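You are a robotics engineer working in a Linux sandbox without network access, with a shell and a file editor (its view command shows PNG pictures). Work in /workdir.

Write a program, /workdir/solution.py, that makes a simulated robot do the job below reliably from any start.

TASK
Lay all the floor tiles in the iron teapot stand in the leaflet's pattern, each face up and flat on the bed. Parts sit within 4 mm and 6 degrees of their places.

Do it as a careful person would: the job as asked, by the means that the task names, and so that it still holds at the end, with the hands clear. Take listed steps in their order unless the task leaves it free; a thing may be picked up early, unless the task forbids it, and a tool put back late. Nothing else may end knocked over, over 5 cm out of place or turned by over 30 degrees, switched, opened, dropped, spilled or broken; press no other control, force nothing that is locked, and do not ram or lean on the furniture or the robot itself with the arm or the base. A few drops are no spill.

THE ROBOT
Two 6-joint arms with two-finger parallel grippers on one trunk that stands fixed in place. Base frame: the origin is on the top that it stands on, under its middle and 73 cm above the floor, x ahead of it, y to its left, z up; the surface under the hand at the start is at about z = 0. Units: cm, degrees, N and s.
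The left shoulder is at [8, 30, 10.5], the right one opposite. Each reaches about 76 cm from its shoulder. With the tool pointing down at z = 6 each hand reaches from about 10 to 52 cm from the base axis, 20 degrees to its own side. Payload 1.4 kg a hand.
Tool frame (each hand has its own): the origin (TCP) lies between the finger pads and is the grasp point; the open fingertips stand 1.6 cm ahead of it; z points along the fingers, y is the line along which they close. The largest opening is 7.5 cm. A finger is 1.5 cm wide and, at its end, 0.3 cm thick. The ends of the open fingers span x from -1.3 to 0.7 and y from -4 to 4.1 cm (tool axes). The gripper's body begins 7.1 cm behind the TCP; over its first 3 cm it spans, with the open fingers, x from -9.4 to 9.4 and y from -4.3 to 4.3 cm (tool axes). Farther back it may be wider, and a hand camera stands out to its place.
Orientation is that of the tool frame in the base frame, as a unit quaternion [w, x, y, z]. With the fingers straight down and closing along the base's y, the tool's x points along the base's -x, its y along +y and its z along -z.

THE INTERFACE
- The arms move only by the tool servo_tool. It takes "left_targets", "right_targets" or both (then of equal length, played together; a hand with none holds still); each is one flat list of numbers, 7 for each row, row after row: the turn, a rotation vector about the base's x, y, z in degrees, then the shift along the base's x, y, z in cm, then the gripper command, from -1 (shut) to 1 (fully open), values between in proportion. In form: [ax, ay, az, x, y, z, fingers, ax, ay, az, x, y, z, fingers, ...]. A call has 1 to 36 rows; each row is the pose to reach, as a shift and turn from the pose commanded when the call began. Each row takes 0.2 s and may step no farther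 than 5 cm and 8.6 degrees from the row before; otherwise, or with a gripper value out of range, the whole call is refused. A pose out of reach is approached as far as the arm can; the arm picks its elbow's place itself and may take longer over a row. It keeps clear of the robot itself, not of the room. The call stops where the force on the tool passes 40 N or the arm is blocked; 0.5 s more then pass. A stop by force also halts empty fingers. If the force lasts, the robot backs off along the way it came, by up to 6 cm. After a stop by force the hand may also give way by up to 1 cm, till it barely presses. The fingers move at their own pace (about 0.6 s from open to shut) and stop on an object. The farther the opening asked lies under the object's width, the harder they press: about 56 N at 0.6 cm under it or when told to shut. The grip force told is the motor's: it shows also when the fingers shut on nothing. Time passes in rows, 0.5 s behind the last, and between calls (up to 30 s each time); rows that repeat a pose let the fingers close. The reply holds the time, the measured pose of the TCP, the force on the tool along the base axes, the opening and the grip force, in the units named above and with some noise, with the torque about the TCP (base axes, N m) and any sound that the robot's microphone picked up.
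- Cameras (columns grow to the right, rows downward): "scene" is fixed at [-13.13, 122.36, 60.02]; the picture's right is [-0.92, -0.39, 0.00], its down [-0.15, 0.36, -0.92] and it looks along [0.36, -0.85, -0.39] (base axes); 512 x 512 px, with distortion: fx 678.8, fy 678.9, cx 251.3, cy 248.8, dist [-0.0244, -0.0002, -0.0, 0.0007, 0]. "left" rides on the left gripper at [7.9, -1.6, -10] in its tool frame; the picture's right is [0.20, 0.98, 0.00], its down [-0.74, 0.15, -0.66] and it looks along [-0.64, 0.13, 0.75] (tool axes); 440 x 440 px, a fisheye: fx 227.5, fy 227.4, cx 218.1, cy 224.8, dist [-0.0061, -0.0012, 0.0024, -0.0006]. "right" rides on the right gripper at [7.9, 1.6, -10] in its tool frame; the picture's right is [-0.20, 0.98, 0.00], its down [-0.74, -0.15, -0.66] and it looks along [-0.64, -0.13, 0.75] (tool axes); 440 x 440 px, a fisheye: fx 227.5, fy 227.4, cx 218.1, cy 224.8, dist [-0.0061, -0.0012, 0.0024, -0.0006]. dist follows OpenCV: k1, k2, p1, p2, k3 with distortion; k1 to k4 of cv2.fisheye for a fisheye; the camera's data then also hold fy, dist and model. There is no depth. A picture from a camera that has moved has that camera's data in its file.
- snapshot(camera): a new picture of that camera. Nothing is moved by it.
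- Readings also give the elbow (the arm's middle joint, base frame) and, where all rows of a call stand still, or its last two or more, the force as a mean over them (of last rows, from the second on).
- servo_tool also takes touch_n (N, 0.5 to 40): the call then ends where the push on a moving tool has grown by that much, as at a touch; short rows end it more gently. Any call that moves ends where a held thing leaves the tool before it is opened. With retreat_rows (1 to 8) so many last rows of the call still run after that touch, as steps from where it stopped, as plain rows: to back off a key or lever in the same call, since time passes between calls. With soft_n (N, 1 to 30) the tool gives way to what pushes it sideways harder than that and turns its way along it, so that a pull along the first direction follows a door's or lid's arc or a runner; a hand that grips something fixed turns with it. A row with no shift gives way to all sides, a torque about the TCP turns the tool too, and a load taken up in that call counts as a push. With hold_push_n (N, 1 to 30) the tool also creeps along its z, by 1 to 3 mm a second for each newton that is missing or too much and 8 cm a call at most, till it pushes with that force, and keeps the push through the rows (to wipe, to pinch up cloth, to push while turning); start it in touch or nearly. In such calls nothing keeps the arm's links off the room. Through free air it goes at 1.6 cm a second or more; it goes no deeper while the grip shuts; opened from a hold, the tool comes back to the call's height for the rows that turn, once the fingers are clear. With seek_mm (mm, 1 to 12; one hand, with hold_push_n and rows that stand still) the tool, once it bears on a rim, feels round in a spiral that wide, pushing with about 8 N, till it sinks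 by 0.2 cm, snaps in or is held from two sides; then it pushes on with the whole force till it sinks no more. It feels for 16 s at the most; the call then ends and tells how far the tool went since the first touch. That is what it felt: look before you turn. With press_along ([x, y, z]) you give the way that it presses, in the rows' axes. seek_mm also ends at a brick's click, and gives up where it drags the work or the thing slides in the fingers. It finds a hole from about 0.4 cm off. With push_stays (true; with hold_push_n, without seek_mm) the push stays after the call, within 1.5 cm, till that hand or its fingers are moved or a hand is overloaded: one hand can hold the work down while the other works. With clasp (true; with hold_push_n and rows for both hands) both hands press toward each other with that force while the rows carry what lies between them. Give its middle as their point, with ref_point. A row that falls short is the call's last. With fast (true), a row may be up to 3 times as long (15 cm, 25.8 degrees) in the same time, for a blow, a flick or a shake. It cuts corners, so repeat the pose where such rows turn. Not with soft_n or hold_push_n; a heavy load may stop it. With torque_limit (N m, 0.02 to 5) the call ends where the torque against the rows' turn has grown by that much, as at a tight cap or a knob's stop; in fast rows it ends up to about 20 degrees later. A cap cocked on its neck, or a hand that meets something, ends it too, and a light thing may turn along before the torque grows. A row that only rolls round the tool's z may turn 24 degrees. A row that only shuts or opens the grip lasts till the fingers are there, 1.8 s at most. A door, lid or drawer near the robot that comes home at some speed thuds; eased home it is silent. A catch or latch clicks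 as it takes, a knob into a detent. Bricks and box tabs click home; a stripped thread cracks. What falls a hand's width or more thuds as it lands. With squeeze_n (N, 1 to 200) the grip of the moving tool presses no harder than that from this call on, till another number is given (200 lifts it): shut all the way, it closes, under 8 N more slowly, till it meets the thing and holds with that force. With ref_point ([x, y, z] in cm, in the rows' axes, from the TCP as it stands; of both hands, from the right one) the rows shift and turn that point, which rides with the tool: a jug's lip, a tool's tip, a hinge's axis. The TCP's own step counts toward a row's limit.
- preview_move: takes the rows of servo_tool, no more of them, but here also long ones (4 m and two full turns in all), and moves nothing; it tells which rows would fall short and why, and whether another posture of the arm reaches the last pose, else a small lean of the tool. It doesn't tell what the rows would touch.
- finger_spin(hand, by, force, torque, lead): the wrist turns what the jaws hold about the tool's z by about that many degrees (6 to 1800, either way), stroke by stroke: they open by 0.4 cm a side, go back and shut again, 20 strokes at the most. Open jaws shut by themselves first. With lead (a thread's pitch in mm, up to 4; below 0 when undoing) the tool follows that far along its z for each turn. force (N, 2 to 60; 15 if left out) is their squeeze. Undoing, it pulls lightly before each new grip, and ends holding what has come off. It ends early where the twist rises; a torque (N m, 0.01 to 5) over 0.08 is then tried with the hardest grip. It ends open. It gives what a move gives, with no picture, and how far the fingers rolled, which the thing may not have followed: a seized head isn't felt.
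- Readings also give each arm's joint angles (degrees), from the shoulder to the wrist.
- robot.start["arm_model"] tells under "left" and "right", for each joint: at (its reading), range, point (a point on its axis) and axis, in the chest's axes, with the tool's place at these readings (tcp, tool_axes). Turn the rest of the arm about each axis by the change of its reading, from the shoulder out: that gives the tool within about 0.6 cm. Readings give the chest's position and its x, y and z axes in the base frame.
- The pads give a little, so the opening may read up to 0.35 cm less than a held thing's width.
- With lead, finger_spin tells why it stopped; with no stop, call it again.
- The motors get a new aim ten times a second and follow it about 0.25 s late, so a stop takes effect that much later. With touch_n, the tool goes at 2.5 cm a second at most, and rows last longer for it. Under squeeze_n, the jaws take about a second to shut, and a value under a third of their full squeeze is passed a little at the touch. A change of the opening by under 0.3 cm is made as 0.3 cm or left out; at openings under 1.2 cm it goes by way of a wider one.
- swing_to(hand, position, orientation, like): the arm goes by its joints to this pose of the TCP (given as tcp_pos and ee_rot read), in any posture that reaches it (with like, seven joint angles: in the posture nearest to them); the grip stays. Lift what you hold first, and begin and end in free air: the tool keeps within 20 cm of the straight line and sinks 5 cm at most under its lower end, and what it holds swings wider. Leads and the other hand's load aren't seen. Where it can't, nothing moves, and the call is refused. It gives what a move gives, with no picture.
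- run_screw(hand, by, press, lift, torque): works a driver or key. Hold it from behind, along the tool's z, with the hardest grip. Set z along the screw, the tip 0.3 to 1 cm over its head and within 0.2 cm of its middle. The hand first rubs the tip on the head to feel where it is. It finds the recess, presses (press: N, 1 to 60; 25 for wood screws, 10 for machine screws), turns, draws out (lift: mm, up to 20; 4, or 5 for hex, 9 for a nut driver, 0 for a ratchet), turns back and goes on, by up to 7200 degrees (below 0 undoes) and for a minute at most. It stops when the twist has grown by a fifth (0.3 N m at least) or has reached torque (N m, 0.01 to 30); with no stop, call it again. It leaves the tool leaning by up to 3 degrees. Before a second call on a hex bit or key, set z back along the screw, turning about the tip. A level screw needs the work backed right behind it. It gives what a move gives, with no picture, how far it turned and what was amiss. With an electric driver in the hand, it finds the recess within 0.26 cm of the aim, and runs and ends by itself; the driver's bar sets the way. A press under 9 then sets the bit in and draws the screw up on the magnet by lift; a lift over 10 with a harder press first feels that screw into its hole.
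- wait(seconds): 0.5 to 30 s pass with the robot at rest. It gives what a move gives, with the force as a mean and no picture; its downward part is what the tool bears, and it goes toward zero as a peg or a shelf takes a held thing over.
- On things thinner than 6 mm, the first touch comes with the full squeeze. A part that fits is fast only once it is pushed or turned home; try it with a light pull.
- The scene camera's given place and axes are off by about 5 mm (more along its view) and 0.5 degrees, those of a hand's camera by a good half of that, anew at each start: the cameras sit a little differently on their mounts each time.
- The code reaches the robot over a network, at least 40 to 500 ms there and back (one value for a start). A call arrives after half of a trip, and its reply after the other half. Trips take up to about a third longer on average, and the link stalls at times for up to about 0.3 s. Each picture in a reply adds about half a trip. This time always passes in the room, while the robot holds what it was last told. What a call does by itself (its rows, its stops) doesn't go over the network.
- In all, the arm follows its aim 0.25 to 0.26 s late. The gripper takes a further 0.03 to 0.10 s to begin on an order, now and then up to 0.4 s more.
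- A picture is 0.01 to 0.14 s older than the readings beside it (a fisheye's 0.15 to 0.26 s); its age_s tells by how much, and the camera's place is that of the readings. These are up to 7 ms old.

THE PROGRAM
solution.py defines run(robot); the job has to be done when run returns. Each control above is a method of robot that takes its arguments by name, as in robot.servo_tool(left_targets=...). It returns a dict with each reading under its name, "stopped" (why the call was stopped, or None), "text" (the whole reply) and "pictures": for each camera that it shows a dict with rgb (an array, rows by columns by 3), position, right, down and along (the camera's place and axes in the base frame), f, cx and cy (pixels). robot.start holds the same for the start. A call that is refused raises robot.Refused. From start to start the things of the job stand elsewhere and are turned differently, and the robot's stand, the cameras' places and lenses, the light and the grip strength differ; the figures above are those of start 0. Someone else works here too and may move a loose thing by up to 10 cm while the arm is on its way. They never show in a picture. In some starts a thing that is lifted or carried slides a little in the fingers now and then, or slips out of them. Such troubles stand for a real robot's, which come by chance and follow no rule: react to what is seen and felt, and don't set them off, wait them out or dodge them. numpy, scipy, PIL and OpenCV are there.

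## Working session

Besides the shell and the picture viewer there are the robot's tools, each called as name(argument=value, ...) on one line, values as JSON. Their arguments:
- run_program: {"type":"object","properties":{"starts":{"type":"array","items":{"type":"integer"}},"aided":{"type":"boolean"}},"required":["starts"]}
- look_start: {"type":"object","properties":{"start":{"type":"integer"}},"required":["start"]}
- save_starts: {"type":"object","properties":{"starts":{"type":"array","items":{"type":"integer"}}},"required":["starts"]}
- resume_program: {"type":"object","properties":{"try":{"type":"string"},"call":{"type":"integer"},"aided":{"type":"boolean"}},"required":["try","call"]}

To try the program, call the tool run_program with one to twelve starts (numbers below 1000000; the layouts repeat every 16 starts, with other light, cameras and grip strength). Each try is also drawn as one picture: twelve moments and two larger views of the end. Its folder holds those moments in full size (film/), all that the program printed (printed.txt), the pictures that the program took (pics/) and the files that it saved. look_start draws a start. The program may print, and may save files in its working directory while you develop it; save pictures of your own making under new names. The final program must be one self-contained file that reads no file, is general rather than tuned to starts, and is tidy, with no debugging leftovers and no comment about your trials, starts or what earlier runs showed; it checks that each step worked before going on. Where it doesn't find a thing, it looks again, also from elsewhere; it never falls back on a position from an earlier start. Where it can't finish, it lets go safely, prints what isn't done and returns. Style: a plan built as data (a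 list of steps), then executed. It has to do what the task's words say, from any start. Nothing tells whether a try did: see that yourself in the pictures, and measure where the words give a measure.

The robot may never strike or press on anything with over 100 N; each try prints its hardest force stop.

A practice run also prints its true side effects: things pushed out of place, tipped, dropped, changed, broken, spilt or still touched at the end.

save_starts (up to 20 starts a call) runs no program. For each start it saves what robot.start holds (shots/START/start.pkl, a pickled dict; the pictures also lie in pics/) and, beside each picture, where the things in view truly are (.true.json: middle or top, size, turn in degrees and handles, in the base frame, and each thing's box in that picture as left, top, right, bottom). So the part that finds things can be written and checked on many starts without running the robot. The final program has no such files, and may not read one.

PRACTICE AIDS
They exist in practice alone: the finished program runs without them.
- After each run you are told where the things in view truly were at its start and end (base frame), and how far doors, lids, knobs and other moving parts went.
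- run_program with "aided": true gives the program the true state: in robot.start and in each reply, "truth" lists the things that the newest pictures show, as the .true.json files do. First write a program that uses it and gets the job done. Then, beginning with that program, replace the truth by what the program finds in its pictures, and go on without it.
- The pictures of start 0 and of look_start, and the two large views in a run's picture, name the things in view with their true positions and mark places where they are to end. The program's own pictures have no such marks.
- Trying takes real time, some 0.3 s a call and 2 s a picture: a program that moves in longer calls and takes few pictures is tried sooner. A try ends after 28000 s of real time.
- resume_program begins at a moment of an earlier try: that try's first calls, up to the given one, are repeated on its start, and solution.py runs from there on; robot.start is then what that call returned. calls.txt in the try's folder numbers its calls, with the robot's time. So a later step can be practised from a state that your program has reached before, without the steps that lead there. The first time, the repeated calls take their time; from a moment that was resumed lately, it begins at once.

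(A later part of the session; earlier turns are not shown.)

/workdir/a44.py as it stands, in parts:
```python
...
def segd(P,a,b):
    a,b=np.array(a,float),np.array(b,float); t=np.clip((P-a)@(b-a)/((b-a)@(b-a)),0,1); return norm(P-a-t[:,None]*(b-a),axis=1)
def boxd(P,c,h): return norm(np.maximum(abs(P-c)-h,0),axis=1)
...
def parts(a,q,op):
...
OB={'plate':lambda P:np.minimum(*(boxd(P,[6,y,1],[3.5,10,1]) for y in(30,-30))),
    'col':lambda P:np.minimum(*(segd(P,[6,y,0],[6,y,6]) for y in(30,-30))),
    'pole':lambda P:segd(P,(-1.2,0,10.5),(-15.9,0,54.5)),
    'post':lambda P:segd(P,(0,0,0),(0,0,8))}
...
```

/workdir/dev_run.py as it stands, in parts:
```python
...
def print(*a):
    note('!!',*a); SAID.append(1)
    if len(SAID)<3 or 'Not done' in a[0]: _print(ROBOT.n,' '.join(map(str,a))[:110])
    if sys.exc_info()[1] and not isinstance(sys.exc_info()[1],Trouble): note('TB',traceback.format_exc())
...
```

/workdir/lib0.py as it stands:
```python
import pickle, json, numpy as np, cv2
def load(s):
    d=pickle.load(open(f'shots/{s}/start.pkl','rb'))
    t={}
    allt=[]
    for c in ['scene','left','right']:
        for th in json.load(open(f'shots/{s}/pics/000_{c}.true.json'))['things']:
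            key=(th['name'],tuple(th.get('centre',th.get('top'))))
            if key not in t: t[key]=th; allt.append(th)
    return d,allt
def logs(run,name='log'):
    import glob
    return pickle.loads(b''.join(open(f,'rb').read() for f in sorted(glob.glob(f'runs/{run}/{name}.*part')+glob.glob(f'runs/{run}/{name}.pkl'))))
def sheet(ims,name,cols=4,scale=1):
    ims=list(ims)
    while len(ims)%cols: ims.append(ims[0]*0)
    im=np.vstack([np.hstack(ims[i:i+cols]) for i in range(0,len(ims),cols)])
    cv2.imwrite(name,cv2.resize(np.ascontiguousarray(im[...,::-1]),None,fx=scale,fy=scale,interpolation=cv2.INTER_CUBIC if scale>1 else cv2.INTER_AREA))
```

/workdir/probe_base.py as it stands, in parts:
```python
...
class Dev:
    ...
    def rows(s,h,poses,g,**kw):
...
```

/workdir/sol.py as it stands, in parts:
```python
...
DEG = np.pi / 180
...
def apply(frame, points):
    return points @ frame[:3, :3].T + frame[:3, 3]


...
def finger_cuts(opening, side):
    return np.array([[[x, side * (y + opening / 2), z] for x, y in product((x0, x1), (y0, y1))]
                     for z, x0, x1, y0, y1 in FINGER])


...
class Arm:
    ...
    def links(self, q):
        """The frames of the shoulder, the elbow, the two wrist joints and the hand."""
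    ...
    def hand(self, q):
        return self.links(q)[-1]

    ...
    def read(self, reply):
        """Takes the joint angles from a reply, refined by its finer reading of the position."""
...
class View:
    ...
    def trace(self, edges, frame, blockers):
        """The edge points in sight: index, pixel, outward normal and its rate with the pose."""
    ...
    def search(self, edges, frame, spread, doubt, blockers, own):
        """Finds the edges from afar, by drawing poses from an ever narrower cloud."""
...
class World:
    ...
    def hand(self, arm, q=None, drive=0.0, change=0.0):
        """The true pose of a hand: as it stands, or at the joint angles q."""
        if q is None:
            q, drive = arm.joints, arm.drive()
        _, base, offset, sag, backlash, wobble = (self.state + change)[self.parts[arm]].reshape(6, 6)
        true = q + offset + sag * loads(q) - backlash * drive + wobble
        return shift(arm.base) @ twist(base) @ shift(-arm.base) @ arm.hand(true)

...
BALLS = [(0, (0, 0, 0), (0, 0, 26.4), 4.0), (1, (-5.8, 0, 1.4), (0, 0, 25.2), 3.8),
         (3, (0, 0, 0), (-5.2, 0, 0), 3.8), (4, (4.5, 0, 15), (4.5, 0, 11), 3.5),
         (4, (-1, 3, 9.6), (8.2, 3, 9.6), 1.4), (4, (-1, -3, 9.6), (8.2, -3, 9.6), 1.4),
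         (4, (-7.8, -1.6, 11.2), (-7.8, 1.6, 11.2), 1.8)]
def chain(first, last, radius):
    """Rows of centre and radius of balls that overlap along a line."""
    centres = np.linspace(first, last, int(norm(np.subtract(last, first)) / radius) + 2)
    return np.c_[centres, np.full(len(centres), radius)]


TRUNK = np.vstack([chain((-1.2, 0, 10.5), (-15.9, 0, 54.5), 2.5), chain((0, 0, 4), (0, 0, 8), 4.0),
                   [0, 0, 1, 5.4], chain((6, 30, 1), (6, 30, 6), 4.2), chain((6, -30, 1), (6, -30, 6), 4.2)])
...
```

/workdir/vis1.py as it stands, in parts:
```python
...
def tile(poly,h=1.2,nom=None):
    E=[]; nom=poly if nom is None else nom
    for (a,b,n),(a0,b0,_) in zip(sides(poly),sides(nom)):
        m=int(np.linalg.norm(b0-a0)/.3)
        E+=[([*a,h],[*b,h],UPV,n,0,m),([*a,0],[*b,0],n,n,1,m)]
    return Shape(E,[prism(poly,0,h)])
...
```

```bash
cd /workdir && cat > a45.py <<'EOF'
from a44 import *
F=pickle.load(open('prevF.pkl','rb'))
seen=set(); rows=[]
for s,f in zip(S,F):
    h=A[s[0]].hand(s[1]); p=h[:3,3]
    if s[5] in('edge body','ok') and f['fing-plate']<(6 if s[5]!='ok' else 2.6):
        key=(s[0],s[5],tuple(np.round(p/1.5)),round(s[2]),tuple(np.round(h[:3,:3].ravel()*1.2)))
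        if key in seen: continue
        seen.add(key)
        rows.append((s[5],f['fing-plate'],f"{s[5][:4]} {s[0][0]} op {s[2]:.0f}/{s[3]:.0f} tip {p.round(1)} up {h[:3,2].round(1)} y {h[:3,1].round(1)} x {h[:3,0].round(1)} fp {f['fing-plate']:.1f} j5pole {f['j5-pole']:.0f} fore {f['fore-pole']:.0f} mot {f['motor-post']:.0f} {s[6][-3:]}:{s[7]}"))
rows.sort()
print(len(rows))
e=[r for r in rows if r[0]!='ok']; o=[r for r in rows if r[0]=='ok']
for r in e[::len(e)//40+1]+o[::len(o)//15+1]: print(r[2])
EOF
python3 a45.py
```

```text
423
edge r op 0/7 tip [ 2.9 21.2  3. ] up [-0.2 -0.7  0.7] y [0.1 0.7 0.7] x [ 1.  -0.2  0. ] fp 0.9 j5pole 10 fore 9 mot 12 118:892
edge r op 0/7 tip [ 5.8 20.   3.6] up [ 0.  -0.6  0.8] y [-0.1  0.8  0.6] x [1. 0. 0.] fp 1.5 j5pole 17 fore 16 mot 17 118:861
edge r op 0/8 tip [ 6.1 19.8  4. ] up [-0.  -0.6  0.8] y [-0.1  0.8  0.6] x [1. 0. 0.] fp 1.9 j5pole 17 fore 16 mot 18 134:925
edge r op 0/7 tip [ 5.7 19.6  4.3] up [ 0.3 -0.5  0.8] y [-0.5  0.6  0.6] x [0.8 0.6 0. ] fp 2.2 j5pole 23 fore 19 mot 22 134:1119
edge l op 0/8 tip [ 4.  18.5  4.2] up [-0.4 -0.4  0.8] y [-0.5 -0.7 -0.5] x [-0.8  0.6 -0. ] fp 2.4 j5pole 12 fore 12 mot 18 134:1264
edge l op 0/8 tip [ 4.3 18.5  4.3] up [ 0.3 -0.5  0.8] y [ 0.4 -0.7 -0.5] x [-0.9 -0.5 -0. ] fp 2.5 j5pole 8 fore 11 mot 13 134:1115
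edge l op 5/7 tip [ 5.8 14.7  2.7] up [ 0.2 -0.1  1. ] y [ 0.5  0.9 -0. ] x [ 0.9 -0.5 -0.2] fp 2.7 j5pole 19 fore 22 mot 17 118:778
edge r op 0/8 tip [  5.1 -41.2   4.6] up [ 0.1 -0.4  0.9] y [ 0.3 -0.9 -0.4] x [-1.  -0.3 -0.1] fp 2.9 j5pole 50 fore 37 mot 48 120:171
edge r op 0/8 tip [  7.1 -41.    4.8] up [ 0.  -0.4  0.9] y [ 0.1 -0.9 -0.4] x [-1.  -0.1 -0. ] fp 2.9 j5pole 50 fore 37 mot 47 120:159
edge r op 0/7 tip [ 3.7 18.1  4.6] up [ 0.1 -0.3  0.9] y [-0.4  0.9  0.3] x [0.9 0.4 0. ] fp 3.1 j5pole 20 fore 17 mot 20 118:854
edge l op 0/8 tip [ 4.5 17.4  4.4] up [-0.3 -0.4  0.8] y [-0.5 -0.7 -0.6] x [-0.8  0.6 -0. ] fp 3.3 j5pole 9 fore 9 mot 16 156:1241
edge l op 0/8 tip [ 4.  18.5  5.1] up [-0.  -0.3  1. ] y [-0.1 -1.  -0.3] x [-1.   0.1 -0. ] fp 3.4 j5pole 9 fore 13 mot 17 134:1104
edge l op 0/8 tip [ 3.5 18.1  5.2] up [ 0.2 -0.3  0.9] y [ 0.5 -0.8 -0.4] x [-0.9 -0.5  0. ] fp 3.5 j5pole 9 fore 13 mot 15 156:1651
edge r op 0/8 tip [ 4.3 17.5  5.1] up [ 0.5 -0.6  0.6] y [ 0.3 -0.5 -0.8] x [-0.8 -0.6  0.1] fp 3.7 j5pole 13 fore 14 mot 11 156:1798
edge r op 4/7 tip [ 14.5 -35.8   4.4] up [ 0.1 -0.4  0.9] y [0.9 0.3 0. ] x [ 0.3 -0.9 -0.4] fp 3.8 j5pole 51 fore 39 mot 47 122:339
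edge r op 5/7 tip [ 6.5 15.8  5.6] up [ 0.5 -0.3  0.8] y [-0.5 -0.9  0. ] x [-0.7  0.4  0.6] fp 3.9 j5pole 21 fore 18 mot 20 118:837
edge r op 0/7 tip [ 2.9 15.8  2.6] up [ 0.3 -0.5  0.8] y [ 0.2 -0.8 -0.6] x [-0.9 -0.3  0.1] fp 3.9 j5pole 8 fore 9 mot 10 156:1370
edge r op 0/7 tip [  5.3 -41.4   5.9] up [-0.2 -0.3  0.9] y [ 0.7 -0.7 -0.1] x [-0.6 -0.7 -0.4] fp 4.0 j5pole 51 fore 38 mot 49 152:204
edge r op 5/7 tip [ 8.5 16.3  5.9] up [ 0.2 -0.1  1. ] y [ 0.4  0.9 -0. ] x [ 0.9 -0.4 -0.2] fp 4.1 j5pole 24 fore 21 mot 21 134:1630
edge l op 0/7 tip [ 10.3 -23.1   6.4] up [0.3 0.5 0.8] y [ 0.9 -0.5 -0. ] x [-0.4 -0.7  0.6] fp 4.2 j5pole 25 fore 19 mot 26 121:418
edge l op 0/0 tip [ 2.  23.5  6.4] up [-0.4 -0.4  0.8] y [0.7 0.5 0.5] x [ 0.6 -0.8 -0.1] fp 4.2 j5pole 9 fore 10 mot 17 156:1064
edge r op 0/8 tip [ 3.5 15.4  3.2] up [ 0.2 -0.3  0.9] y [-0.6  0.7  0.4] x [ 0.8  0.7 -0. ] fp 4.3 j5pole 20 fore 17 mot 19 156:1625
edge r op 0/7 tip [  7.2 -41.1   6.3] up [-0.2 -0.4  0.9] y [ 0.9 -0.5 -0.1] x [-0.5 -0.8 -0.4] fp 4.3 j5pole 52 fore 38 mot 49 120:203
edge l op 0/0 tip [ 4.4 19.7  6.4] up [-0.2 -0.2  1. ] y [0.7 0.6 0.3] x [ 0.7 -0.7 -0.1] fp 4.4 j5pole 11 fore 15 mot 17 156:1109
edge l op 5/7 tip [ 6.8 14.9  5.7] up [ 0.2 -0.   1. ] y [ 0.5  0.9 -0. ] x [ 0.9 -0.5 -0.2] fp 4.4 j5pole 21 fore 23 mot 19 118:593
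edge r op 0/7 tip [ 11.5 -22.9   6.2] up [0.6 0.2 0.8] y [-0.8 -0.2  0.6] x [-0.2  1.  -0. ] fp 4.5 j5pole 28 fore 31 mot 25 121:409
edge r op 5/7 tip [ 6.7 15.5  6.1] up [ 0.4 -0.2  0.9] y [-0.5 -0.9  0. ] x [-0.8  0.5  0.4] fp 4.6 j5pole 20 fore 17 mot 20 118:726
edge r op 4/8 tip [  7.5 -43.7   6.5] up [ 0.5 -0.   0.9] y [-0.1  1.   0.1] x [ 0.9  0.1 -0.5] fp 4.6 j5pole 49 fore 37 mot 47 120:155
edge l op 0/7 tip [ 6.  19.1  6.9] up [ 0.3 -0.4  0.9] y [ 0.8  0.6 -0.1] x [ 0.5 -0.7 -0.5] fp 4.7 j5pole 18 fore 21 mot 17 156:983
edge l op 0/8 tip [ 4.9 16.7  5.6] up [ 0.2 -0.4  0.9] y [ 0.9  0.4 -0. ] x [ 0.4 -0.8 -0.5] fp 4.8 j5pole 14 fore 17 mot 13 134:1282
edge r op 0/7 tip [ 7.2 18.4  6.9] up [-0.2 -0.7  0.6] y [-1.   0.3  0. ] x [0.2 0.6 0.8] fp 4.8 j5pole 12 fore 11 mot 16 156:1145
edge r op 0/7 tip [ 4.4 16.6  5.6] up [ 0.  -0.6  0.8] y [-0.1 -0.8 -0.6] x [-1.   0.1  0.1] fp 4.9 j5pole 8 fore 7 mot 12 134:1134
edge r op 0/8 tip [ 5.6 17.2  6.4] up [ 0.4 -0.6  0.7] y [-0.9 -0.5  0.1] x [-0.3  0.6  0.7] fp 5.0 j5pole 18 fore 17 mot 19 134:943
edge l op 0/8 tip [ 4.3 16.9  6.3] up [ 0.2 -0.3  0.9] y [ 0.9  0.5 -0. ] x [ 0.5 -0.8 -0.4] fp 5.1 j5pole 15 fore 18 mot 15 156:1237
edge r op 0/8 tip [ 4.9 15.7  5.3] up [ 0.  -0.3  0.9] y [-0.1  0.9  0.3] x [ 1.   0.1 -0. ] fp 5.3 j5pole 18 fore 17 mot 18 156:1466
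edge r op 0/7 tip [11.3 21.9  7.2] up [ 0.2 -0.7  0.7] y [-0.4 -0.7 -0.6] x [-0.9  0.1  0.4] fp 5.4 j5pole 17 fore 16 mot 19 140:777
edge r op 0/8 tip [ 5.  15.7  5.7] up [ 0.1 -0.3  0.9] y [-0.1 -0.9 -0.3] x [-1.   0.   0.1] fp 5.6 j5pole 12 fore 11 mot 15 156:1465
edge r op 0/7 tip [ 12.8 -24.7   7.1] up [0.2 0.5 0.9] y [ 0.1  0.9 -0.5] x [ 1.  -0.1 -0.1] fp 5.8 j5pole 30 fore 32 mot 29 121:410
edge l op 0/7 tip [ 0.6 20.6  7.9] up [-0.  -0.3  0.9] y [-0.2 -0.9 -0.3] x [-1.   0.2  0. ] fp 5.9 j5pole 11 fore 14 mot 21 156:934
ok r op 0/8 tip [ 7.  18.8  1.7] up [ 0.2 -0.6  0.8] y [-1.  -0.3  0. ] x [-0.2  0.8  0.6] fp 0.6 j5pole 18 fore 15 mot 19 134:971
ok r op 0/8 tip [  5.1 -41.2   2.4] up [-0.1 -0.4  0.9] y [ 0.9 -0.4 -0. ] x [-0.4 -0.8 -0.4] fp 0.9 j5pole 52 fore 41 mot 49 120:163
ok r op 0/7 tip [  5.  -41.3   2.4] up [-0.1 -0.4  0.9] y [ 0.9 -0.4 -0. ] x [-0.4 -0.8 -0.4] fp 1.0 j5pole 52 fore 41 mot 49 152:193
ok l op 5/7 tip [ 12.3 -24.    2. ] up [0.4 0.2 0.9] y [-0.5  0.9 -0. ] x [ 0.8  0.4 -0.4] fp 1.1 j5pole 30 fore 22 mot 28 116:778
ok r op 0/7 tip [ 11.4 -23.    1.9] up [0.1 0.6 0.8] y [-0.1  0.8 -0.6] x [ 1.   0.  -0.1] fp 1.3 j5pole 22 fore 25 mot 22 121:420
ok l op 4/0 tip [ 13.  -23.6   1.9] up [0.4 0.4 0.8] y [ 0.8 -0.6 -0. ] x [-0.5 -0.6  0.6] fp 1.5 j5pole 28 fore 20 mot 27 121:394
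ok l op 0/8 tip [ 5.8 17.9  0.8] up [ 0.2 -0.5  0.8] y [ 1.   0.3 -0. ] x [ 0.2 -0.8 -0.5] fp 1.6 j5pole 11 fore 14 mot 12 134:1206
ok l op 0/8 tip [ 0.2 21.2  1.9] up [-0.  -0.3  0.9] y [-0.1 -0.9 -0.3] x [-1.   0.1  0. ] fp 1.7 j5pole 12 fore 14 mot 19 156:1377
ok r op 7/7 tip [ 12.9 -41.    1.9] up [ 0.2 -0.4  0.9] y [0.9 0.4 0. ] x [ 0.3 -0.8 -0.5] fp 1.8 j5pole 56 fore 46 mot 52 121:582
ok l op 4/8 tip [13.1 17.8  1.4] up [ 0.  -0.2  1. ] y [ 1.  -0.2 -0.1] x [-0.2 -0.9 -0.2] fp 2.0 j5pole 17 fore 20 mot 17 143:298
ok r op 7/7 tip [ 12.8 -41.3   1.8] up [ 0.2 -0.4  0.9] y [0.9 0.4 0. ] x [ 0.3 -0.8 -0.5] fp 2.0 j5pole 56 fore 46 mot 52 137:614
ok l op 0/0 tip [ 12.2 -27.9   2.1] up [-0.   0.6  0.8] y [-0.   0.8 -0.6] x [1. 0. 0.] fp 2.1 j5pole 25 fore 19 mot 25 121:444
ok r op 4/0 tip [ 11.2 -44.1   1.8] up [ 0.3 -0.   1. ] y [-0.1  1.   0.1] x [ 1.   0.1 -0.3] fp 2.4 j5pole 49 fore 37 mot 47 120:223
ok r op 4/0 tip [ 11.5 -44.3   1.8] up [ 0.3 -0.   1. ] y [-0.1  1.   0.1] x [ 1.   0.1 -0.3] fp 2.6 j5pole 50 fore 37 mot 48 152:223
```

```bash
cd /workdir && cat > a46.py <<'EOF'
from a44 import *
seen=set(); T=[]
for s in S:
    if s[5] not in('ok','body'): continue
    key=(s[0],s[5],tuple(np.round(s[1]/DEG/1.0)),round(s[2]),round(s[3]))
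    if key not in seen: seen.add(key); T.append(s)
lab=np.array([s[5]=='body' for s in T]); print(len(T),lab.sum())
LK=np.array([A[s[0]].links(s[1]) for s in T]); req=np.array([s[2] for s in T]); now=np.array([s[3] for s in T])
cands=[]
for x,y,z in product(np.arange(-10,11,2),np.arange(-4,5,2),np.arange(0,20,2)): cands.append((4,(x,y,z),None))
for x,z,sd,w in product((-.5,.5,2,4),(0,1,3,5),(1,-1),('req','now')): cands.append((4,(x,0,z),(sd,w)))
for x,y,z in product(np.arange(-8,9,2),(-2,0,2),np.arange(-8,5,2)): cands.append((3,(x,y,z),None))
for x,y,z in product(np.arange(-6,5,2),(-3,0,3),np.arange(0,29,3)): cands.append((1,(x,y,z),None))
for x,y,z in product((-2,0,2),(-3,0,3),np.arange(10,30,3)): cands.append((0,(x,y,z),None))
OB['ball']=lambda P:norm(P-[0,0,10.5],axis=1)
OB['foot']=lambda P:boxd(P,[0,0,1],[5,5,1])
OB['pball']=lambda P:np.minimum(*(segd(P,[6,y-7,1],[6,y+7,1]) for y in(30,-30)))
R=[]
for link,p,f in cands:
    P=np.tile(np.array(p,float),(len(T),1))
    if f: P[:,1]=f[0]*(req if f[1]=='req' else now)/2
    W=np.einsum('nij,nj->ni',LK[:,link,:3,:3],P)+LK[:,link,:3,3]
    for o,g in OB.items():
        d=g(W); th=d[~lab].min(); R.append(((link,p,f,o),th,(d<th)[lab]))
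left=np.ones(lab.sum(),bool); M=np.array([r[2] for r in R])
for _ in range(22):
    i=(M&left).sum(1).argmax(); print(R[i][0],round(R[i][1],2),(M[i]&left).sum(),M[i].sum()); left&=~M[i]
print(left.sum())
EOF
python3 a46.py | sed 's/np.int64//g'
```

```text
7498 1057
(4, (0.5, 0, 1), (1, 'now'), 'pball') 5.89 359 359
(4, (0.5, 0, 0), (-1, 'now'), 'pball') 4.94 252 255
(1, ((4), 3, (24)), None, 'ball') 9.7 37 125
(3, ((-8), 2, (-2)), None, 'post') 11.56 24 89
(4, ((2), (2), (8)), None, 'foot') 7.67 22 38
(4, ((-6), (-4), (8)), None, 'foot') 3.74 19 25
(4, (-0.5, 0, 0), (-1, 'now'), 'pball') 4.73 17 247
(4, ((6), (-4), (10)), None, 'post') 6.65 15 17
(4, (2, 0, 0), (1, 'now'), 'col') 6.83 15 37
(4, (2, 0, 1), (1, 'now'), 'pball') 5.46 15 303
(4, (-0.5, 0, 0), (-1, 'now'), 'col') 6.03 12 18
(4, (-0.5, 0, 0), (1, 'now'), 'pball') 4.79 11 277
(4, ((2), (4), (2)), None, 'foot') 2.11 8 20
(4, ((6), (0), (4)), None, 'foot') 4.7 6 17
(4, ((-8), (4), (0)), None, 'col') 3.68 5 6
(4, ((2), (-2), (4)), None, 'post') 7.85 5 5
(4, ((4), (-2), (4)), None, 'plate') 3.28 5 25
(4, (0.5, 0, 5), (1, 'now'), 'pball') 8.09 4 178
(4, (4, 0, 0), (1, 'now'), 'pball') 4.22 4 155
(4, ((-10), (-2), (12)), None, 'foot') 4.8 3 40
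(4, ((-10), (-4), (2)), None, 'col') 2.13 2 2
(4, ((-10), (2), (4)), None, 'foot') 1.53 2 4
215
```

```bash
cd /workdir && cat > a47.py <<'EOF'
from a44 import *
# min |dy| of ok finger points by |dx| and z bins, relative to the nearest foot
G={}
for s in S:
    if s[5]!='ok': continue
    h=A[s[0]].hand(s[1])
    cuts=np.hstack([finger_cuts(s[3],sd) for sd in (1,-1)]); P=apply(h,np.vstack([cuts[0]*(1-t)+cuts[1]*t for t in np.linspace(0,1,6)]+[cuts[1]*(1-t)+cuts[2]*t for t in np.linspace(0,1,6)]))
    D=np.c_[abs(P[:,0]-6),abs(abs(P[:,1])-30),P[:,2]]
    for x,y,z in D[(D[:,0]<10)&(D[:,2]<10)]:
        k=(int(x),int(z)); G[k]=min(G.get(k,99),y)
for z in range(9,-1,-1): print(z,' '.join('%5.1f'%G.get((x,z),99) for x in range(10)))
# histogram of distance to plate for ok and blocked
H={'ok':Counter(),'body':Counter()}
for s in S:
    if s[5] in H:
        d=OB['plate'](parts(A[s[0]],s[1],s[3])['fing']).min(); H[s[5]][min(int(d*4),20)]+=1
for i in range(21): print(i/4,H['ok'][i],H['body'][i])
EOF
python3 a47.py
```

```text
9   5.3   5.6   4.2   3.4   3.4   3.3   0.0   0.0   0.1   0.2
8   5.2   5.5   5.3   5.1   5.2   2.9   3.1   0.9   1.0   0.6
7   5.8   6.3   6.2   6.5   4.8   2.4   2.4   2.7   0.4   0.3
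6   6.5   7.0   6.9   6.0   4.4   3.2   3.4   4.0   0.0   0.2
5  11.6  11.1  10.3   9.5   5.6   3.4   3.8   3.9   0.3   0.3
4  11.6  11.2  11.2   9.0   5.4   2.9   3.4   3.8   2.4   0.6
3  11.7  11.3  11.3   9.6   5.2   2.4   3.3   2.5   2.3   0.9
2  11.8  11.4  10.9  10.5   4.4   1.9   2.0   2.2   2.4   0.1
1  11.9  11.6  10.6  10.5   6.5   3.3   3.0   3.2   2.7   0.3
0  15.0  12.5  12.6  11.2   7.5   7.4  10.0   8.5   7.7   6.0
0.0 0 162
0.25 0 134
0.5 19 72
0.75 16 217
1.0 15 154
1.25 6 70
1.5 20 173
1.75 10 131
2.0 36 84
2.25 23 87
2.5 57 97
2.75 49 68
3.0 77 36
3.25 102 42
3.5 141 27
3.75 235 56
4.0 366 62
4.25 435 31
4.5 707 6
4.75 535 3
5.0 9390 98
```

```bash
cd /workdir && cat > a48.py <<'EOF'
from a44 import *
O={'left':'right','right':'left'}
def spare(s,trunk,other):
    a=A[s[0]]; q=s[1]; l=a.links(q)
    own=np.vstack([chain(*apply(l[k],np.array(e)),r) for k,*e,r in BALLS]); names=sum([[f'L{i}']*len(chain(*e,r)) for i,(k,*e,r) in enumerate(BALLS)],[])
    cuts=np.hstack([finger_cuts(s[3],sd) for sd in (1,-1)]); tips=apply(l[4],np.vstack([*cuts,*(cuts[1:]+cuts[:-1])/2]))
    B=np.vstack([own[4:]+[0,0,0,.7],np.c_[tips,0*tips[:,0]]]); names=names[4:]+['tip']*len(tips)
    if other:
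        l=A[O[s[0]]].links(s[4]); trunk=np.vstack([chain(*apply(l[k],np.array(e)),r) for k,*e,r in BALLS])
    D=norm(B[:,None,:3]-trunk[:,:3],axis=2)-trunk[:,3]-B[:,3:]; i,j=np.unravel_index(D.argmin(),D.shape)
    return D.min(),names[i],j
def uniq(labels,cond=lambda s:True):
    seen=set(); T=[]
    for s in S:
        key=(s[0],s[5],tuple(np.round(s[1]/DEG/1.0)),round(s[3]))
        if s[5] in labels and key not in seen and cond(s): seen.add(key); T.append(s)
    return T
if __name__=='__main__':
  TR=np.vstack([TRUNK,*(chain((6,y-7,1),(6,y+7,1),4.9) for y in (30,-30))]); print(len(TRUNK),len(TR))
  for lab,T,oth in (('body',uniq(('ok','body')),0),('other',uniq(('ok','other'),lambda s:abs(s[4]-A['left'].parked).max()<4*DEG),1)):
    H={'ok':Counter(),lab:Counter()}; W={}
    for s in T:
        d,n,j=spare(s,TR,oth); b=int(np.clip(np.floor(d*2),-6,10)); H[s[5]][b]+=1
        if s[5]==lab: W.setdefault(b,Counter())[n,int(j)]+=1
    for b in range(-6,11): print(b/2,H['ok'][b],H[lab][b],W.get(b,Counter()).most_common(5))
  print(A['left'].parked/DEG, A['left'].links(A['left'].parked)[:,:3,3])
EOF
python3 a48.py
```

```text
30 38
-3.0 0 79 [(('tip', 30), 77), (('tip', 37), 2)]
-2.5 0 84 [(('tip', 30), 59), (('tip', 34), 25)]
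-2.0 2 96 [(('tip', 30), 68), (('tip', 34), 27), (('tip', 23), 1)]
-1.5 2 126 [(('tip', 30), 111), (('tip', 34), 6), (('tip', 37), 3), (('tip', 23), 3), (('L6', 22), 1)]
-1.0 7 154 [(('tip', 30), 127), (('tip', 37), 8), (('tip', 22), 7), (('tip', 34), 4), (('L4', 22), 3)]
-0.5 29 174 [(('tip', 30), 126), (('tip', 34), 10), (('L6', 22), 8), (('L2', 5), 3), (('tip', 22), 3)]
0.0 98 125 [(('tip', 30), 95), (('tip', 22), 12), (('L6', 22), 6), (('L4', 22), 2), (('L5', 22), 2)]
0.5 146 71 [(('tip', 30), 50), (('tip', 22), 5), (('L4', 22), 4), (('L6', 22), 3), (('tip', 23), 2)]
1.0 327 78 [(('tip', 30), 72), (('L5', 22), 3), (('tip', 26), 2), (('tip', 37), 1)]
1.5 563 49 [(('tip', 30), 39), (('tip', 37), 5), (('tip', 29), 2), (('tip', 1), 1), (('tip', 26), 1)]
2.0 700 7 [(('tip', 30), 2), (('L2', 5), 2), (('tip', 26), 2), (('tip', 1), 1)]
2.5 625 5 [(('tip', 29), 2), (('tip', 26), 2), (('tip', 30), 1)]
3.0 458 8 [(('tip', 29), 6), (('tip', 30), 1), (('tip', 26), 1)]
3.5 396 1 [(('tip', 26), 1)]
4.0 349 0 []
4.5 277 0 []
5.0 2246 0 []
-3.0 0 0 []
-2.5 0 0 []
-2.0 0 0 []
-1.5 0 0 []
-1.0 0 5 [(('L2', 5), 4), (('L5', 3), 1)]
-0.5 3 17 [(('L2', 5), 12), (('L5', 3), 3), (('L2', 4), 2)]
0.0 10 25 [(('L2', 5), 16), (('L2', 6), 4), (('L5', 3), 3), (('L4', 3), 2)]
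0.5 25 43 [(('L2', 5), 27), (('L2', 6), 8), (('tip', 2), 4), (('L5', 3), 3), (('L4', 3), 1)]
1.0 56 24 [(('L2', 5), 12), (('L2', 6), 4), (('L5', 3), 4), (('L4', 3), 3), (('L2', 7), 1)]
1.5 111 6 [(('tip', 0), 3), (('L2', 5), 2), (('L4', 3), 1)]
2.0 133 0 []
2.5 124 0 []
3.0 135 1 [(('tip', 0), 1)]
3.5 144 3 [(('tip', 0), 2), (('tip', 1), 1)]
4.0 173 1 [(('tip', 0), 1)]
4.5 160 0 []
5.0 4245 0 []
[-60.   -22.52 120.91  81.62  90.     0.  ] [[ 7.   31.73 10.49]
 [ 1.94 22.97 34.88]
 [14.5  44.72 37.24]
 [14.5  44.72 29.83]
 [12.24 40.81 12.  ]]
```

```bash
cd /workdir && cat > a49.py <<'EOF'
from a48 import *
from scipy.optimize import minimize
T=[s for s in uniq(('ok','body')) if OB['plate'](parts(A[s[0]],s[1],s[3])['fing']).min()<6 and (s[5]=='ok' or spare(s,TRUNK[:24],0)[0]>1)]
lab=np.array([s[5]=='body' for s in T]); Hh=np.array([A[s[0]].hand(s[1]) for s in T]); now=np.array([s[3] for s in T]); print(len(T),lab.sum())
def dist(v):
    x0,y0,z0,x1,y1,z1,R,hl,zc=v; out=[]
    for sd in(1,-1):
        for t in np.linspace(0,1,7):
            P=np.c_[0*now+x0+(x1-x0)*t,sd*(now/2+y0+(y1-y0)*t),0*now+z0+(z1-z0)*t]
            W=np.einsum('nij,nj->ni',Hh[:,:3,:3],P)+Hh[:,:3,3]; W[:,1]=abs(W[:,1])
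            out.append(segd(W,[6,30-hl,zc],[6,30+hl,zc])-R)
    return np.min(out,0)
for v in ([0,.3,1.5,3,1,6,6.5,7,1],[1,1,2.5,3,1,7,7.5,7,1]):
  for k in (2,5):
    v=minimize(lambda v:np.logaddexp(0,k*dist(v)*(2*lab-1)).sum(),v,method='BFGS',options={'maxiter':60}).x
    d=dist(v); print(v,'missed',(lab&(d>0)).sum(),'false',(~lab&(d<0)).sum(),np.sort(d[lab])[-8:],np.sort(d[~lab])[:8])
EOF
python3 a49.py
```

```text
3432 842
[-0.13  0.35  0.14 10.68 -4.2   5.68  4.96  7.94  1.75] missed 157 false 48 [2.67 2.72 2.73 3.   3.08 3.22 4.08 4.37] [-1.34 -1.29 -1.08 -0.97 -0.63 -0.58 -0.54 -0.52]
[-0.18  0.22 -0.39  9.75 -2.05  6.54  4.77  7.88  1.88] missed 127 false 94 [2.37 2.42 2.44 2.55 2.64 2.78 3.69 4.11] [-0.98 -0.81 -0.58 -0.56 -0.55 -0.54 -0.52 -0.5 ]
[ 0.42 -0.03  1.39  2.73  0.54  5.97  5.86  7.97  2.08] missed 169 false 42 [2.74 2.81 2.89 3.05 3.15 3.36 4.2  4.53] [-0.98 -0.94 -0.78 -0.74 -0.73 -0.62 -0.59 -0.56]
[-0.18  0.22 -0.39  9.75 -2.05  6.54  4.77  7.88  1.88] missed 127 false 94 [2.37 2.42 2.44 2.55 2.64 2.78 3.69 4.11] [-0.98 -0.81 -0.58 -0.56 -0.55 -0.54 -0.52 -0.5 ]
```

```bash
cd /workdir && cat > a50.py <<'EOF'
import lib0,glob,re
for d in sorted(glob.glob('runs/0[23]*_start*')):
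    if not glob.glob(d+'/log.*part'): continue
    try: t=open(d+'/trace.txt').read()
    except: continue
    if 'fell short' not in t and d[-3:] not in('134','156','118','140','121'): continue
    L=lib0.logs(d[5:])
    for n,(name,kw,rep,_) in enumerate(L):
        if name=='servo_tool' and 'text' in rep and re.search('reach|meet|short|clear',rep['text']):
            print(d[5:],n,len(list(kw.values())[0])//7,[l for l in rep['text'].split('\n') if re.search('reach|meet|short|clear',l)])
EOF
python3 a50.py | cut -c1-420
```

```text
031_start131 460 19 ['right hand out of reach, approached as far as the arm can: row 16 (row 16: joint 4 at its end (1 is at the shoulder); short by 0.8 cm and 7.0 degrees)']
031_start131 787 2 ["right hand out of reach, approached as far as the arm can: row 1 (row 1: the arm can't take that pose from this posture; short by 0.0 cm and 3.0 degrees)"]
033_start156 258 7 ['right hand out of reach, approached as far as the arm can: row 1 (row 1: joint 4 at its end (1 is at the shoulder); short by 1.9 cm and 2.0 degrees)']
```

```bash
cd /workdir && python3 - <<'EOF'
import pickle,re,collections
P=pickle.load(open('prev.pkl','rb')); c=collections.Counter(); ex={}
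for p in P:
    t=p['text']
    if 'meet' not in t: continue
    k=('last pose' in t, f" {len(p['H'])} (row" in t, re.sub(r'[-\d.]+','#',t.split('degrees',1)[1])[:70]); c[k]+=1; ex.setdefault(k,[]).append((p['run'],p['n'],len(p['H']),t))
for k in c: print(k,c[k],ex[k][-1])
for k in c:
    if not k[1]:
        for e in ex[k][:12]: print(e[:3],e[3][28:200])
EOF
sed -n 1,140p src/50_world.py
```

```text
(True, True, '; no clear posture reaches the last pose from here; it does with the t') 373 ('033_start210', 527, 25, 'left hand would fall short: row 15, 16, 17, 18, 19, 20, 21, 22, 23, 24, 25 (row 15: the arm would meet the other arm; short by 0.6 cm and 0.0 degrees; no clear posture reaches the last pose from here; it does with the tool turned by [-4.0, -14.0, 3.0] degrees about the base axes)')
(True, False, '; another posture of the arm reaches the last pose)') 152 ('033_start156', 2152, 26, 'right hand would fall short: row 2, 3, 4 (row 2: the arm would meet the other arm; short by 5.6 cm and 6.0 degrees; another posture of the arm reaches the last pose)')
(True, True, '; another posture of the arm reaches the last pose)') 191 ('033_start210', 1174, 25, "left hand would fall short: row 6, 7, 8, 9, 10, 11, 12, 13, 14, 15, 16, 17, 18, 19, 20, 21, 22, 23, 24, 25 (row 6: the arm would meet the robot's body; short by 0.4 cm and 5.0 degrees; another posture of the arm reaches the last pose)")
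(True, True, '; no clear posture reaches the last pose from here)') 1541 ('033_start156', 1988, 26, "right hand would fall short: row 26 (row 26: the arm would meet the robot's body; short by 2.9 cm and 0.0 degrees; no clear posture reaches the last pose from here)")
('026_start111', 249, 26)  row 25 (row 25: the arm would meet the other arm; short by 0.6 cm and 4.0 degrees; another posture of the arm reaches the last pose)
('028_start121', 380, 24) row 23 (row 23: the arm would meet the other arm; short by 1.0 cm and 1.0 degrees; another posture of the arm reaches the last pose)
('028_start121', 410, 26)  row 21, 22, 23, 24, 25 (row 21: the arm would meet the robot's body; short by 0.3 cm and 1.0 degrees; another posture of the arm reaches the last pose)
('031_start128', 473, 26) row 16, 17, 18, 19, 20, 21 (row 16: the arm would meet the other arm; short by 1.1 cm and 4.0 degrees; another posture of the arm reaches the last pose)
('031_start128', 490, 22) row 16, 17, 18, 19, 20, 21 (row 16: the arm would meet the other arm; short by 4.2 cm and 9.0 degrees; another posture of the arm reaches the last pose)
('031_start140', 983, 26) row 24, 25 (row 24: the arm would meet the other arm; short by 1.4 cm and 1.0 degrees; another posture of the arm reaches the last pose)
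('031_start143', 421, 23) row 15, 16, 17, 18 (row 15: the arm would meet the other arm; short by 3.1 cm and 8.0 degrees; another posture of the arm reaches the last pose)
('033_start137', 401, 24) row 23 (row 23: the arm would meet the other arm; short by 1.0 cm and 1.0 degrees; another posture of the arm reaches the last pose)
('033_start137', 431, 25)  row 21, 22, 23, 24 (row 21: the arm would meet the robot's body; short by 0.6 cm and 3.0 degrees; another posture of the arm reaches the last pose)
('033_start156', 1000, 26) row 25 (row 25: the arm would meet the robot's body; short by 2.1 cm and 16.0 degrees; another posture of the arm reaches the last pose)
('033_start156', 1178, 25) row 23, 24 (row 23: the arm would meet the robot's body; short by 1.3 cm and 7.0 degrees; another posture of the arm reaches the last pose)
('033_start156', 1668, 23)  row 21, 22 (row 21: the arm would meet the other arm; short by 1.6 cm and 2.0 degrees; another posture of the arm reaches the last pose)

# ------------------------------------------------------------------------------------ the world

def doubts(across, up, tilt, yaw):
    """Standard deviations of a pose, given in cm and degrees."""
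    return np.array([across, across, up, tilt * DEG, tilt * DEG, yaw * DEG])


# An arm's errors: camera mount, base, and each joint's offset, sag, backlash and passing wobble.
WOBBLE = np.array([0.07, 0.06, 0.06, 0.1, 0.1, 0.15]) * DEG
ARM_USUAL = np.r_[np.zeros(18), 0, 0.4, 0.1, 1.0, 0.5, 0, 0.1, 0.05, 0.03, 0.06, 0.09, 0.19,
                  np.zeros(6)] * DEG
ARM_DOUBT = np.r_[doubts(0.35, 0.6, 0.4, 0.4), doubts(0.15, 0.4, 0.7, 0.1),
                  np.array([1, 1, 1.2, 2.5, 2.5, 4]) * DEG, np.full(6, 0.5 * DEG), np.full(6, 0.04 * DEG), WOBBLE]
MODEL_DOUBT = doubts(0.01, 0.02, 0.15, 0.05)
LYING, SET_DOWN, ASKEW = doubts(5.0, 0.005, 0.02, 40), doubts(0.15, 0.01, 0.05, 2), doubts(0.1, 0.1, 2, 1.5)
# How far a thing may have moved since it was last seen, and how much better it has to fit for that.
MOVES = [(0.0, 0.0), (0.15, 0.06), (0.4, 0.12), (0.9, 0.2)]
IN_FINGERS = np.array([1, 0.1, 1, 0.15, 0.4, 0.1])
CLOSE_UP = 28  # a picture from as near as this overrules what was known


@dataclass(eq=False)
class Thing:
    """A tile or the stand. Its pose is kept relative to what bears it: table, stand or arm."""
    kind: Kind
    part: np.ndarray
    bearer: object = None
    anchor: np.ndarray = None
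    trust: int = 0
    seen_in: View = None
    support: float = 0.0
    nearest: float = np.inf
    back: int = 0  # which way along its y the back of a tile on its edge faces
    failures: Counter = field(default_factory=Counter)  # of each grip and arm, where it lies now


class World:
    """What is known of the things and of the arms' errors, kept in one Kalman filter."""

    def __init__(self, robot, arms):
        self.robot, self.arms = robot, arms
        self.lenses = {arm: Lens(robot.start["pictures"][arm.name]) for arm in arms}
        self.parts = {arm: np.arange(36) + 36 * n for n, arm in enumerate(arms)}
        self.last_joints = {arm: arm.joints for arm in arms}
        self.start_afresh()

    def start_afresh(self):
        self.state, self.spread = np.tile(ARM_USUAL, 2), np.diag(np.tile(ARM_DOUBT, 2) ** 2)
        self.things, self.leaflet, self.belief, self.counted = [], None, 1.0, False
        self.lost_at = {}  # where a tile of each missing kind was last known to be

    @property
    def stand(self):
        stands = [thing for thing in self.things if thing.kind is STAND]
        return max(stands, key=lambda thing: thing.trust, default=None)

    @property
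    def tiles(self):
        return [thing for thing in self.things if thing.kind is not STAND]

    @property
    def laid(self):
        return [tile for tile in self.tiles if isinstance(tile.bearer, Thing)]

    @property
    def fallen(self):
        """The loose tiles that don't lie face up on the table, the highest first."""
        tiles = sorted(self.loose(), key=lambda tile: -self.pose(tile)[2, 3])
        return [tile for tile in tiles
                if tile.kind not in TILES or not tile.kind.lies_flat(self.pose(tile), 0)]

    def held(self, arm):
        return next((tile for tile in self.tiles if tile.bearer is arm), None)

    def loose(self, kind=None):
        return [tile for tile in self.tiles
                if not tile.bearer and tile.trust > 1 and kind in (None, tile.kind)]

    def missing(self):
        return NEEDED - Counter(tile.kind.proper for tile in self.tiles if tile.trust > 1)

    def is_doubtful(self, tile):
        surplus = sum(other.kind is tile.kind for other in self.tiles) > NEEDED[tile.kind]
        return tile in self.things and (tile.trust < 3 or (surplus and not tile.bearer))

    def goal(self, tile, place):
        """The pose of a tile at a place in the stand."""
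        return tile.kind.turned_like(self.pose(self.stand) @ place, self.pose(tile))

    def tile_in(self, slot):
        return next((tile for tile in self.laid if tile.kind is slot.kind
                     and apart(self.pose(tile), self.goal(tile, slot.pose)) < 1.8), None)

    def lies_right(self, slot, distance, degrees):
        tile = self.tile_in(slot)
        return tile and is_near(self.pose(tile), self.goal(tile, slot.pose), distance, degrees)

    def hand(self, arm, q=None, drive=0.0, change=0.0):
        """The true pose of a hand: as it stands, or at the joint angles q."""
        if q is None:
            q, drive = arm.joints, arm.drive()
        _, base, offset, sag, backlash, wobble = (self.state + change)[self.parts[arm]].reshape(6, 6)
        true = q + offset + sag * loads(q) - backlash * drive + wobble
        return shift(arm.base) @ twist(base) @ shift(-arm.base) @ arm.hand(true)

    def mount(self, arm, change=0.0):
        return arm.mount @ twist((self.state + change)[self.parts[arm][:6]])

    def camera(self, view, change=0.0):
        return self.hand(view.arm, view.joints, view.drive, change) @ self.mount(view.arm, change)

    def pose(self, thing, change=0.0):
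        local = thing.anchor @ twist((self.state + change)[thing.part])
        if isinstance(thing.bearer, Arm):
            return self.hand(thing.bearer, change=change) @ local
        return self.pose(thing.bearer, change) @ local if thing.bearer else local

    def put(self, thing, frame, doubt, bearer=None):
        """Starts afresh with a thing's pose."""
        self.state[thing.part] = self.spread[thing.part] = self.spread[:, thing.part] = 0
        thing.bearer, thing.anchor = bearer, np.eye(4)
        thing.anchor = inv(self.pose(thing)) @ frame
        self.loosen(thing, doubt)

    def unlay(self, tile):
        """Counts a tile in the stand as loose again."""
        self.put(tile, self.pose(tile), SET_DOWN)

    def loosen(self, thing, doubt):
        self.spread[thing.part, thing.part] += doubt ** 2

    def stir(self):
        """Allows for the stand and the laid tiles having been touched."""
        self.loosen(self.stand, doubts(0.02, 0, 0, 0.07))
        for tile in self.laid:
            self.loosen(tile, doubts(0.06, 0, 0, 3 / tile.kind.radius))

    def forget(self, thing):
        self.things = [other for other in self.things if other is not thing]
```

```bash
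cd /workdir
cat ed.py; cat dev_gather.py; head -30 src/10_geometry.py; grep -n "FOOT_PLATES\|FEET" src/*.py
```

```text
def sub(f,*pairs):
    import glob
    f=glob.glob(f'/workdir/src/{f}*')[0] if isinstance(f,int) else f; s=open(f).read()
    for a,b in zip(pairs[::2],pairs[1::2]):
        assert s.count(a)==1,(f,s.count(a),a[:80]); s=s.replace(a,b)
    open(f,'w').write(s)
def cut(f,a,b,new):
    "replace from a up to (not including) b"
    import glob
    f=glob.glob(f'/workdir/src/{f}*')[0] if isinstance(f,int) else f; s=open(f).read(); assert s.count(a)==1,(f,s.count(a),a); i=s.index(a); j=s.index(b,i+1) if b else len(s)
    open(f,'w').write(s[:i]+new+s[j:])
del PLAN[2:]
"""Lays the fifteen floor tiles in the iron teapot stand, in the leaflet's pattern and order.

The hands first look over the table. Every picture is matched with models of the tiles and the
stand, and one Kalman filter keeps both their places and the errors of the arms. Tiles out of
reach are fetched. Each tile is then pinched by its upper edge, measured in the fingers, lowered
into its place and checked there. After any trouble the hands are freed, whatever has been moved
or has fallen is found and picked up again, and the step is repeated.

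Lengths are in cm, angles in radians, poses are 4 x 4 matrices.
"""
from collections import Counter
from dataclasses import dataclass, field, replace
from functools import cache
from itertools import islice, product
from operator import itemgetter

import cv2
import numpy as np
from numpy.linalg import inv, norm, solve
from scipy import ndimage
from scipy.optimize import minimize
from scipy.spatial import ConvexHull
from scipy.spatial.transform import Rotation

# ------------------------------------------------------------------------------------ geometry

DEG = np.pi / 180
X, Y, Z = np.eye(3)


src/20_things.py:106:FOOT_PLATES = [rectangle(7, 20) + [6, y] for y in (30, -30)]
src/20_things.py:107:FEET = [rectangle(10, 10), *FOOT_PLATES]  # where the robot stands on the table
src/50_world.py:412:        return (any(outside(faces(foot), frame[:2, 3]) < 1.5 for foot in FEET)
src/60_motion.py:58:        solids += [(faces(raised(plate, 0, 3)), 0.2) for plate in FOOT_PLATES]
src/70_choices.py:96:        others = [*FEET, *(world.outline(other) for other in world.things if thing not in (other, other.bearer))]
```

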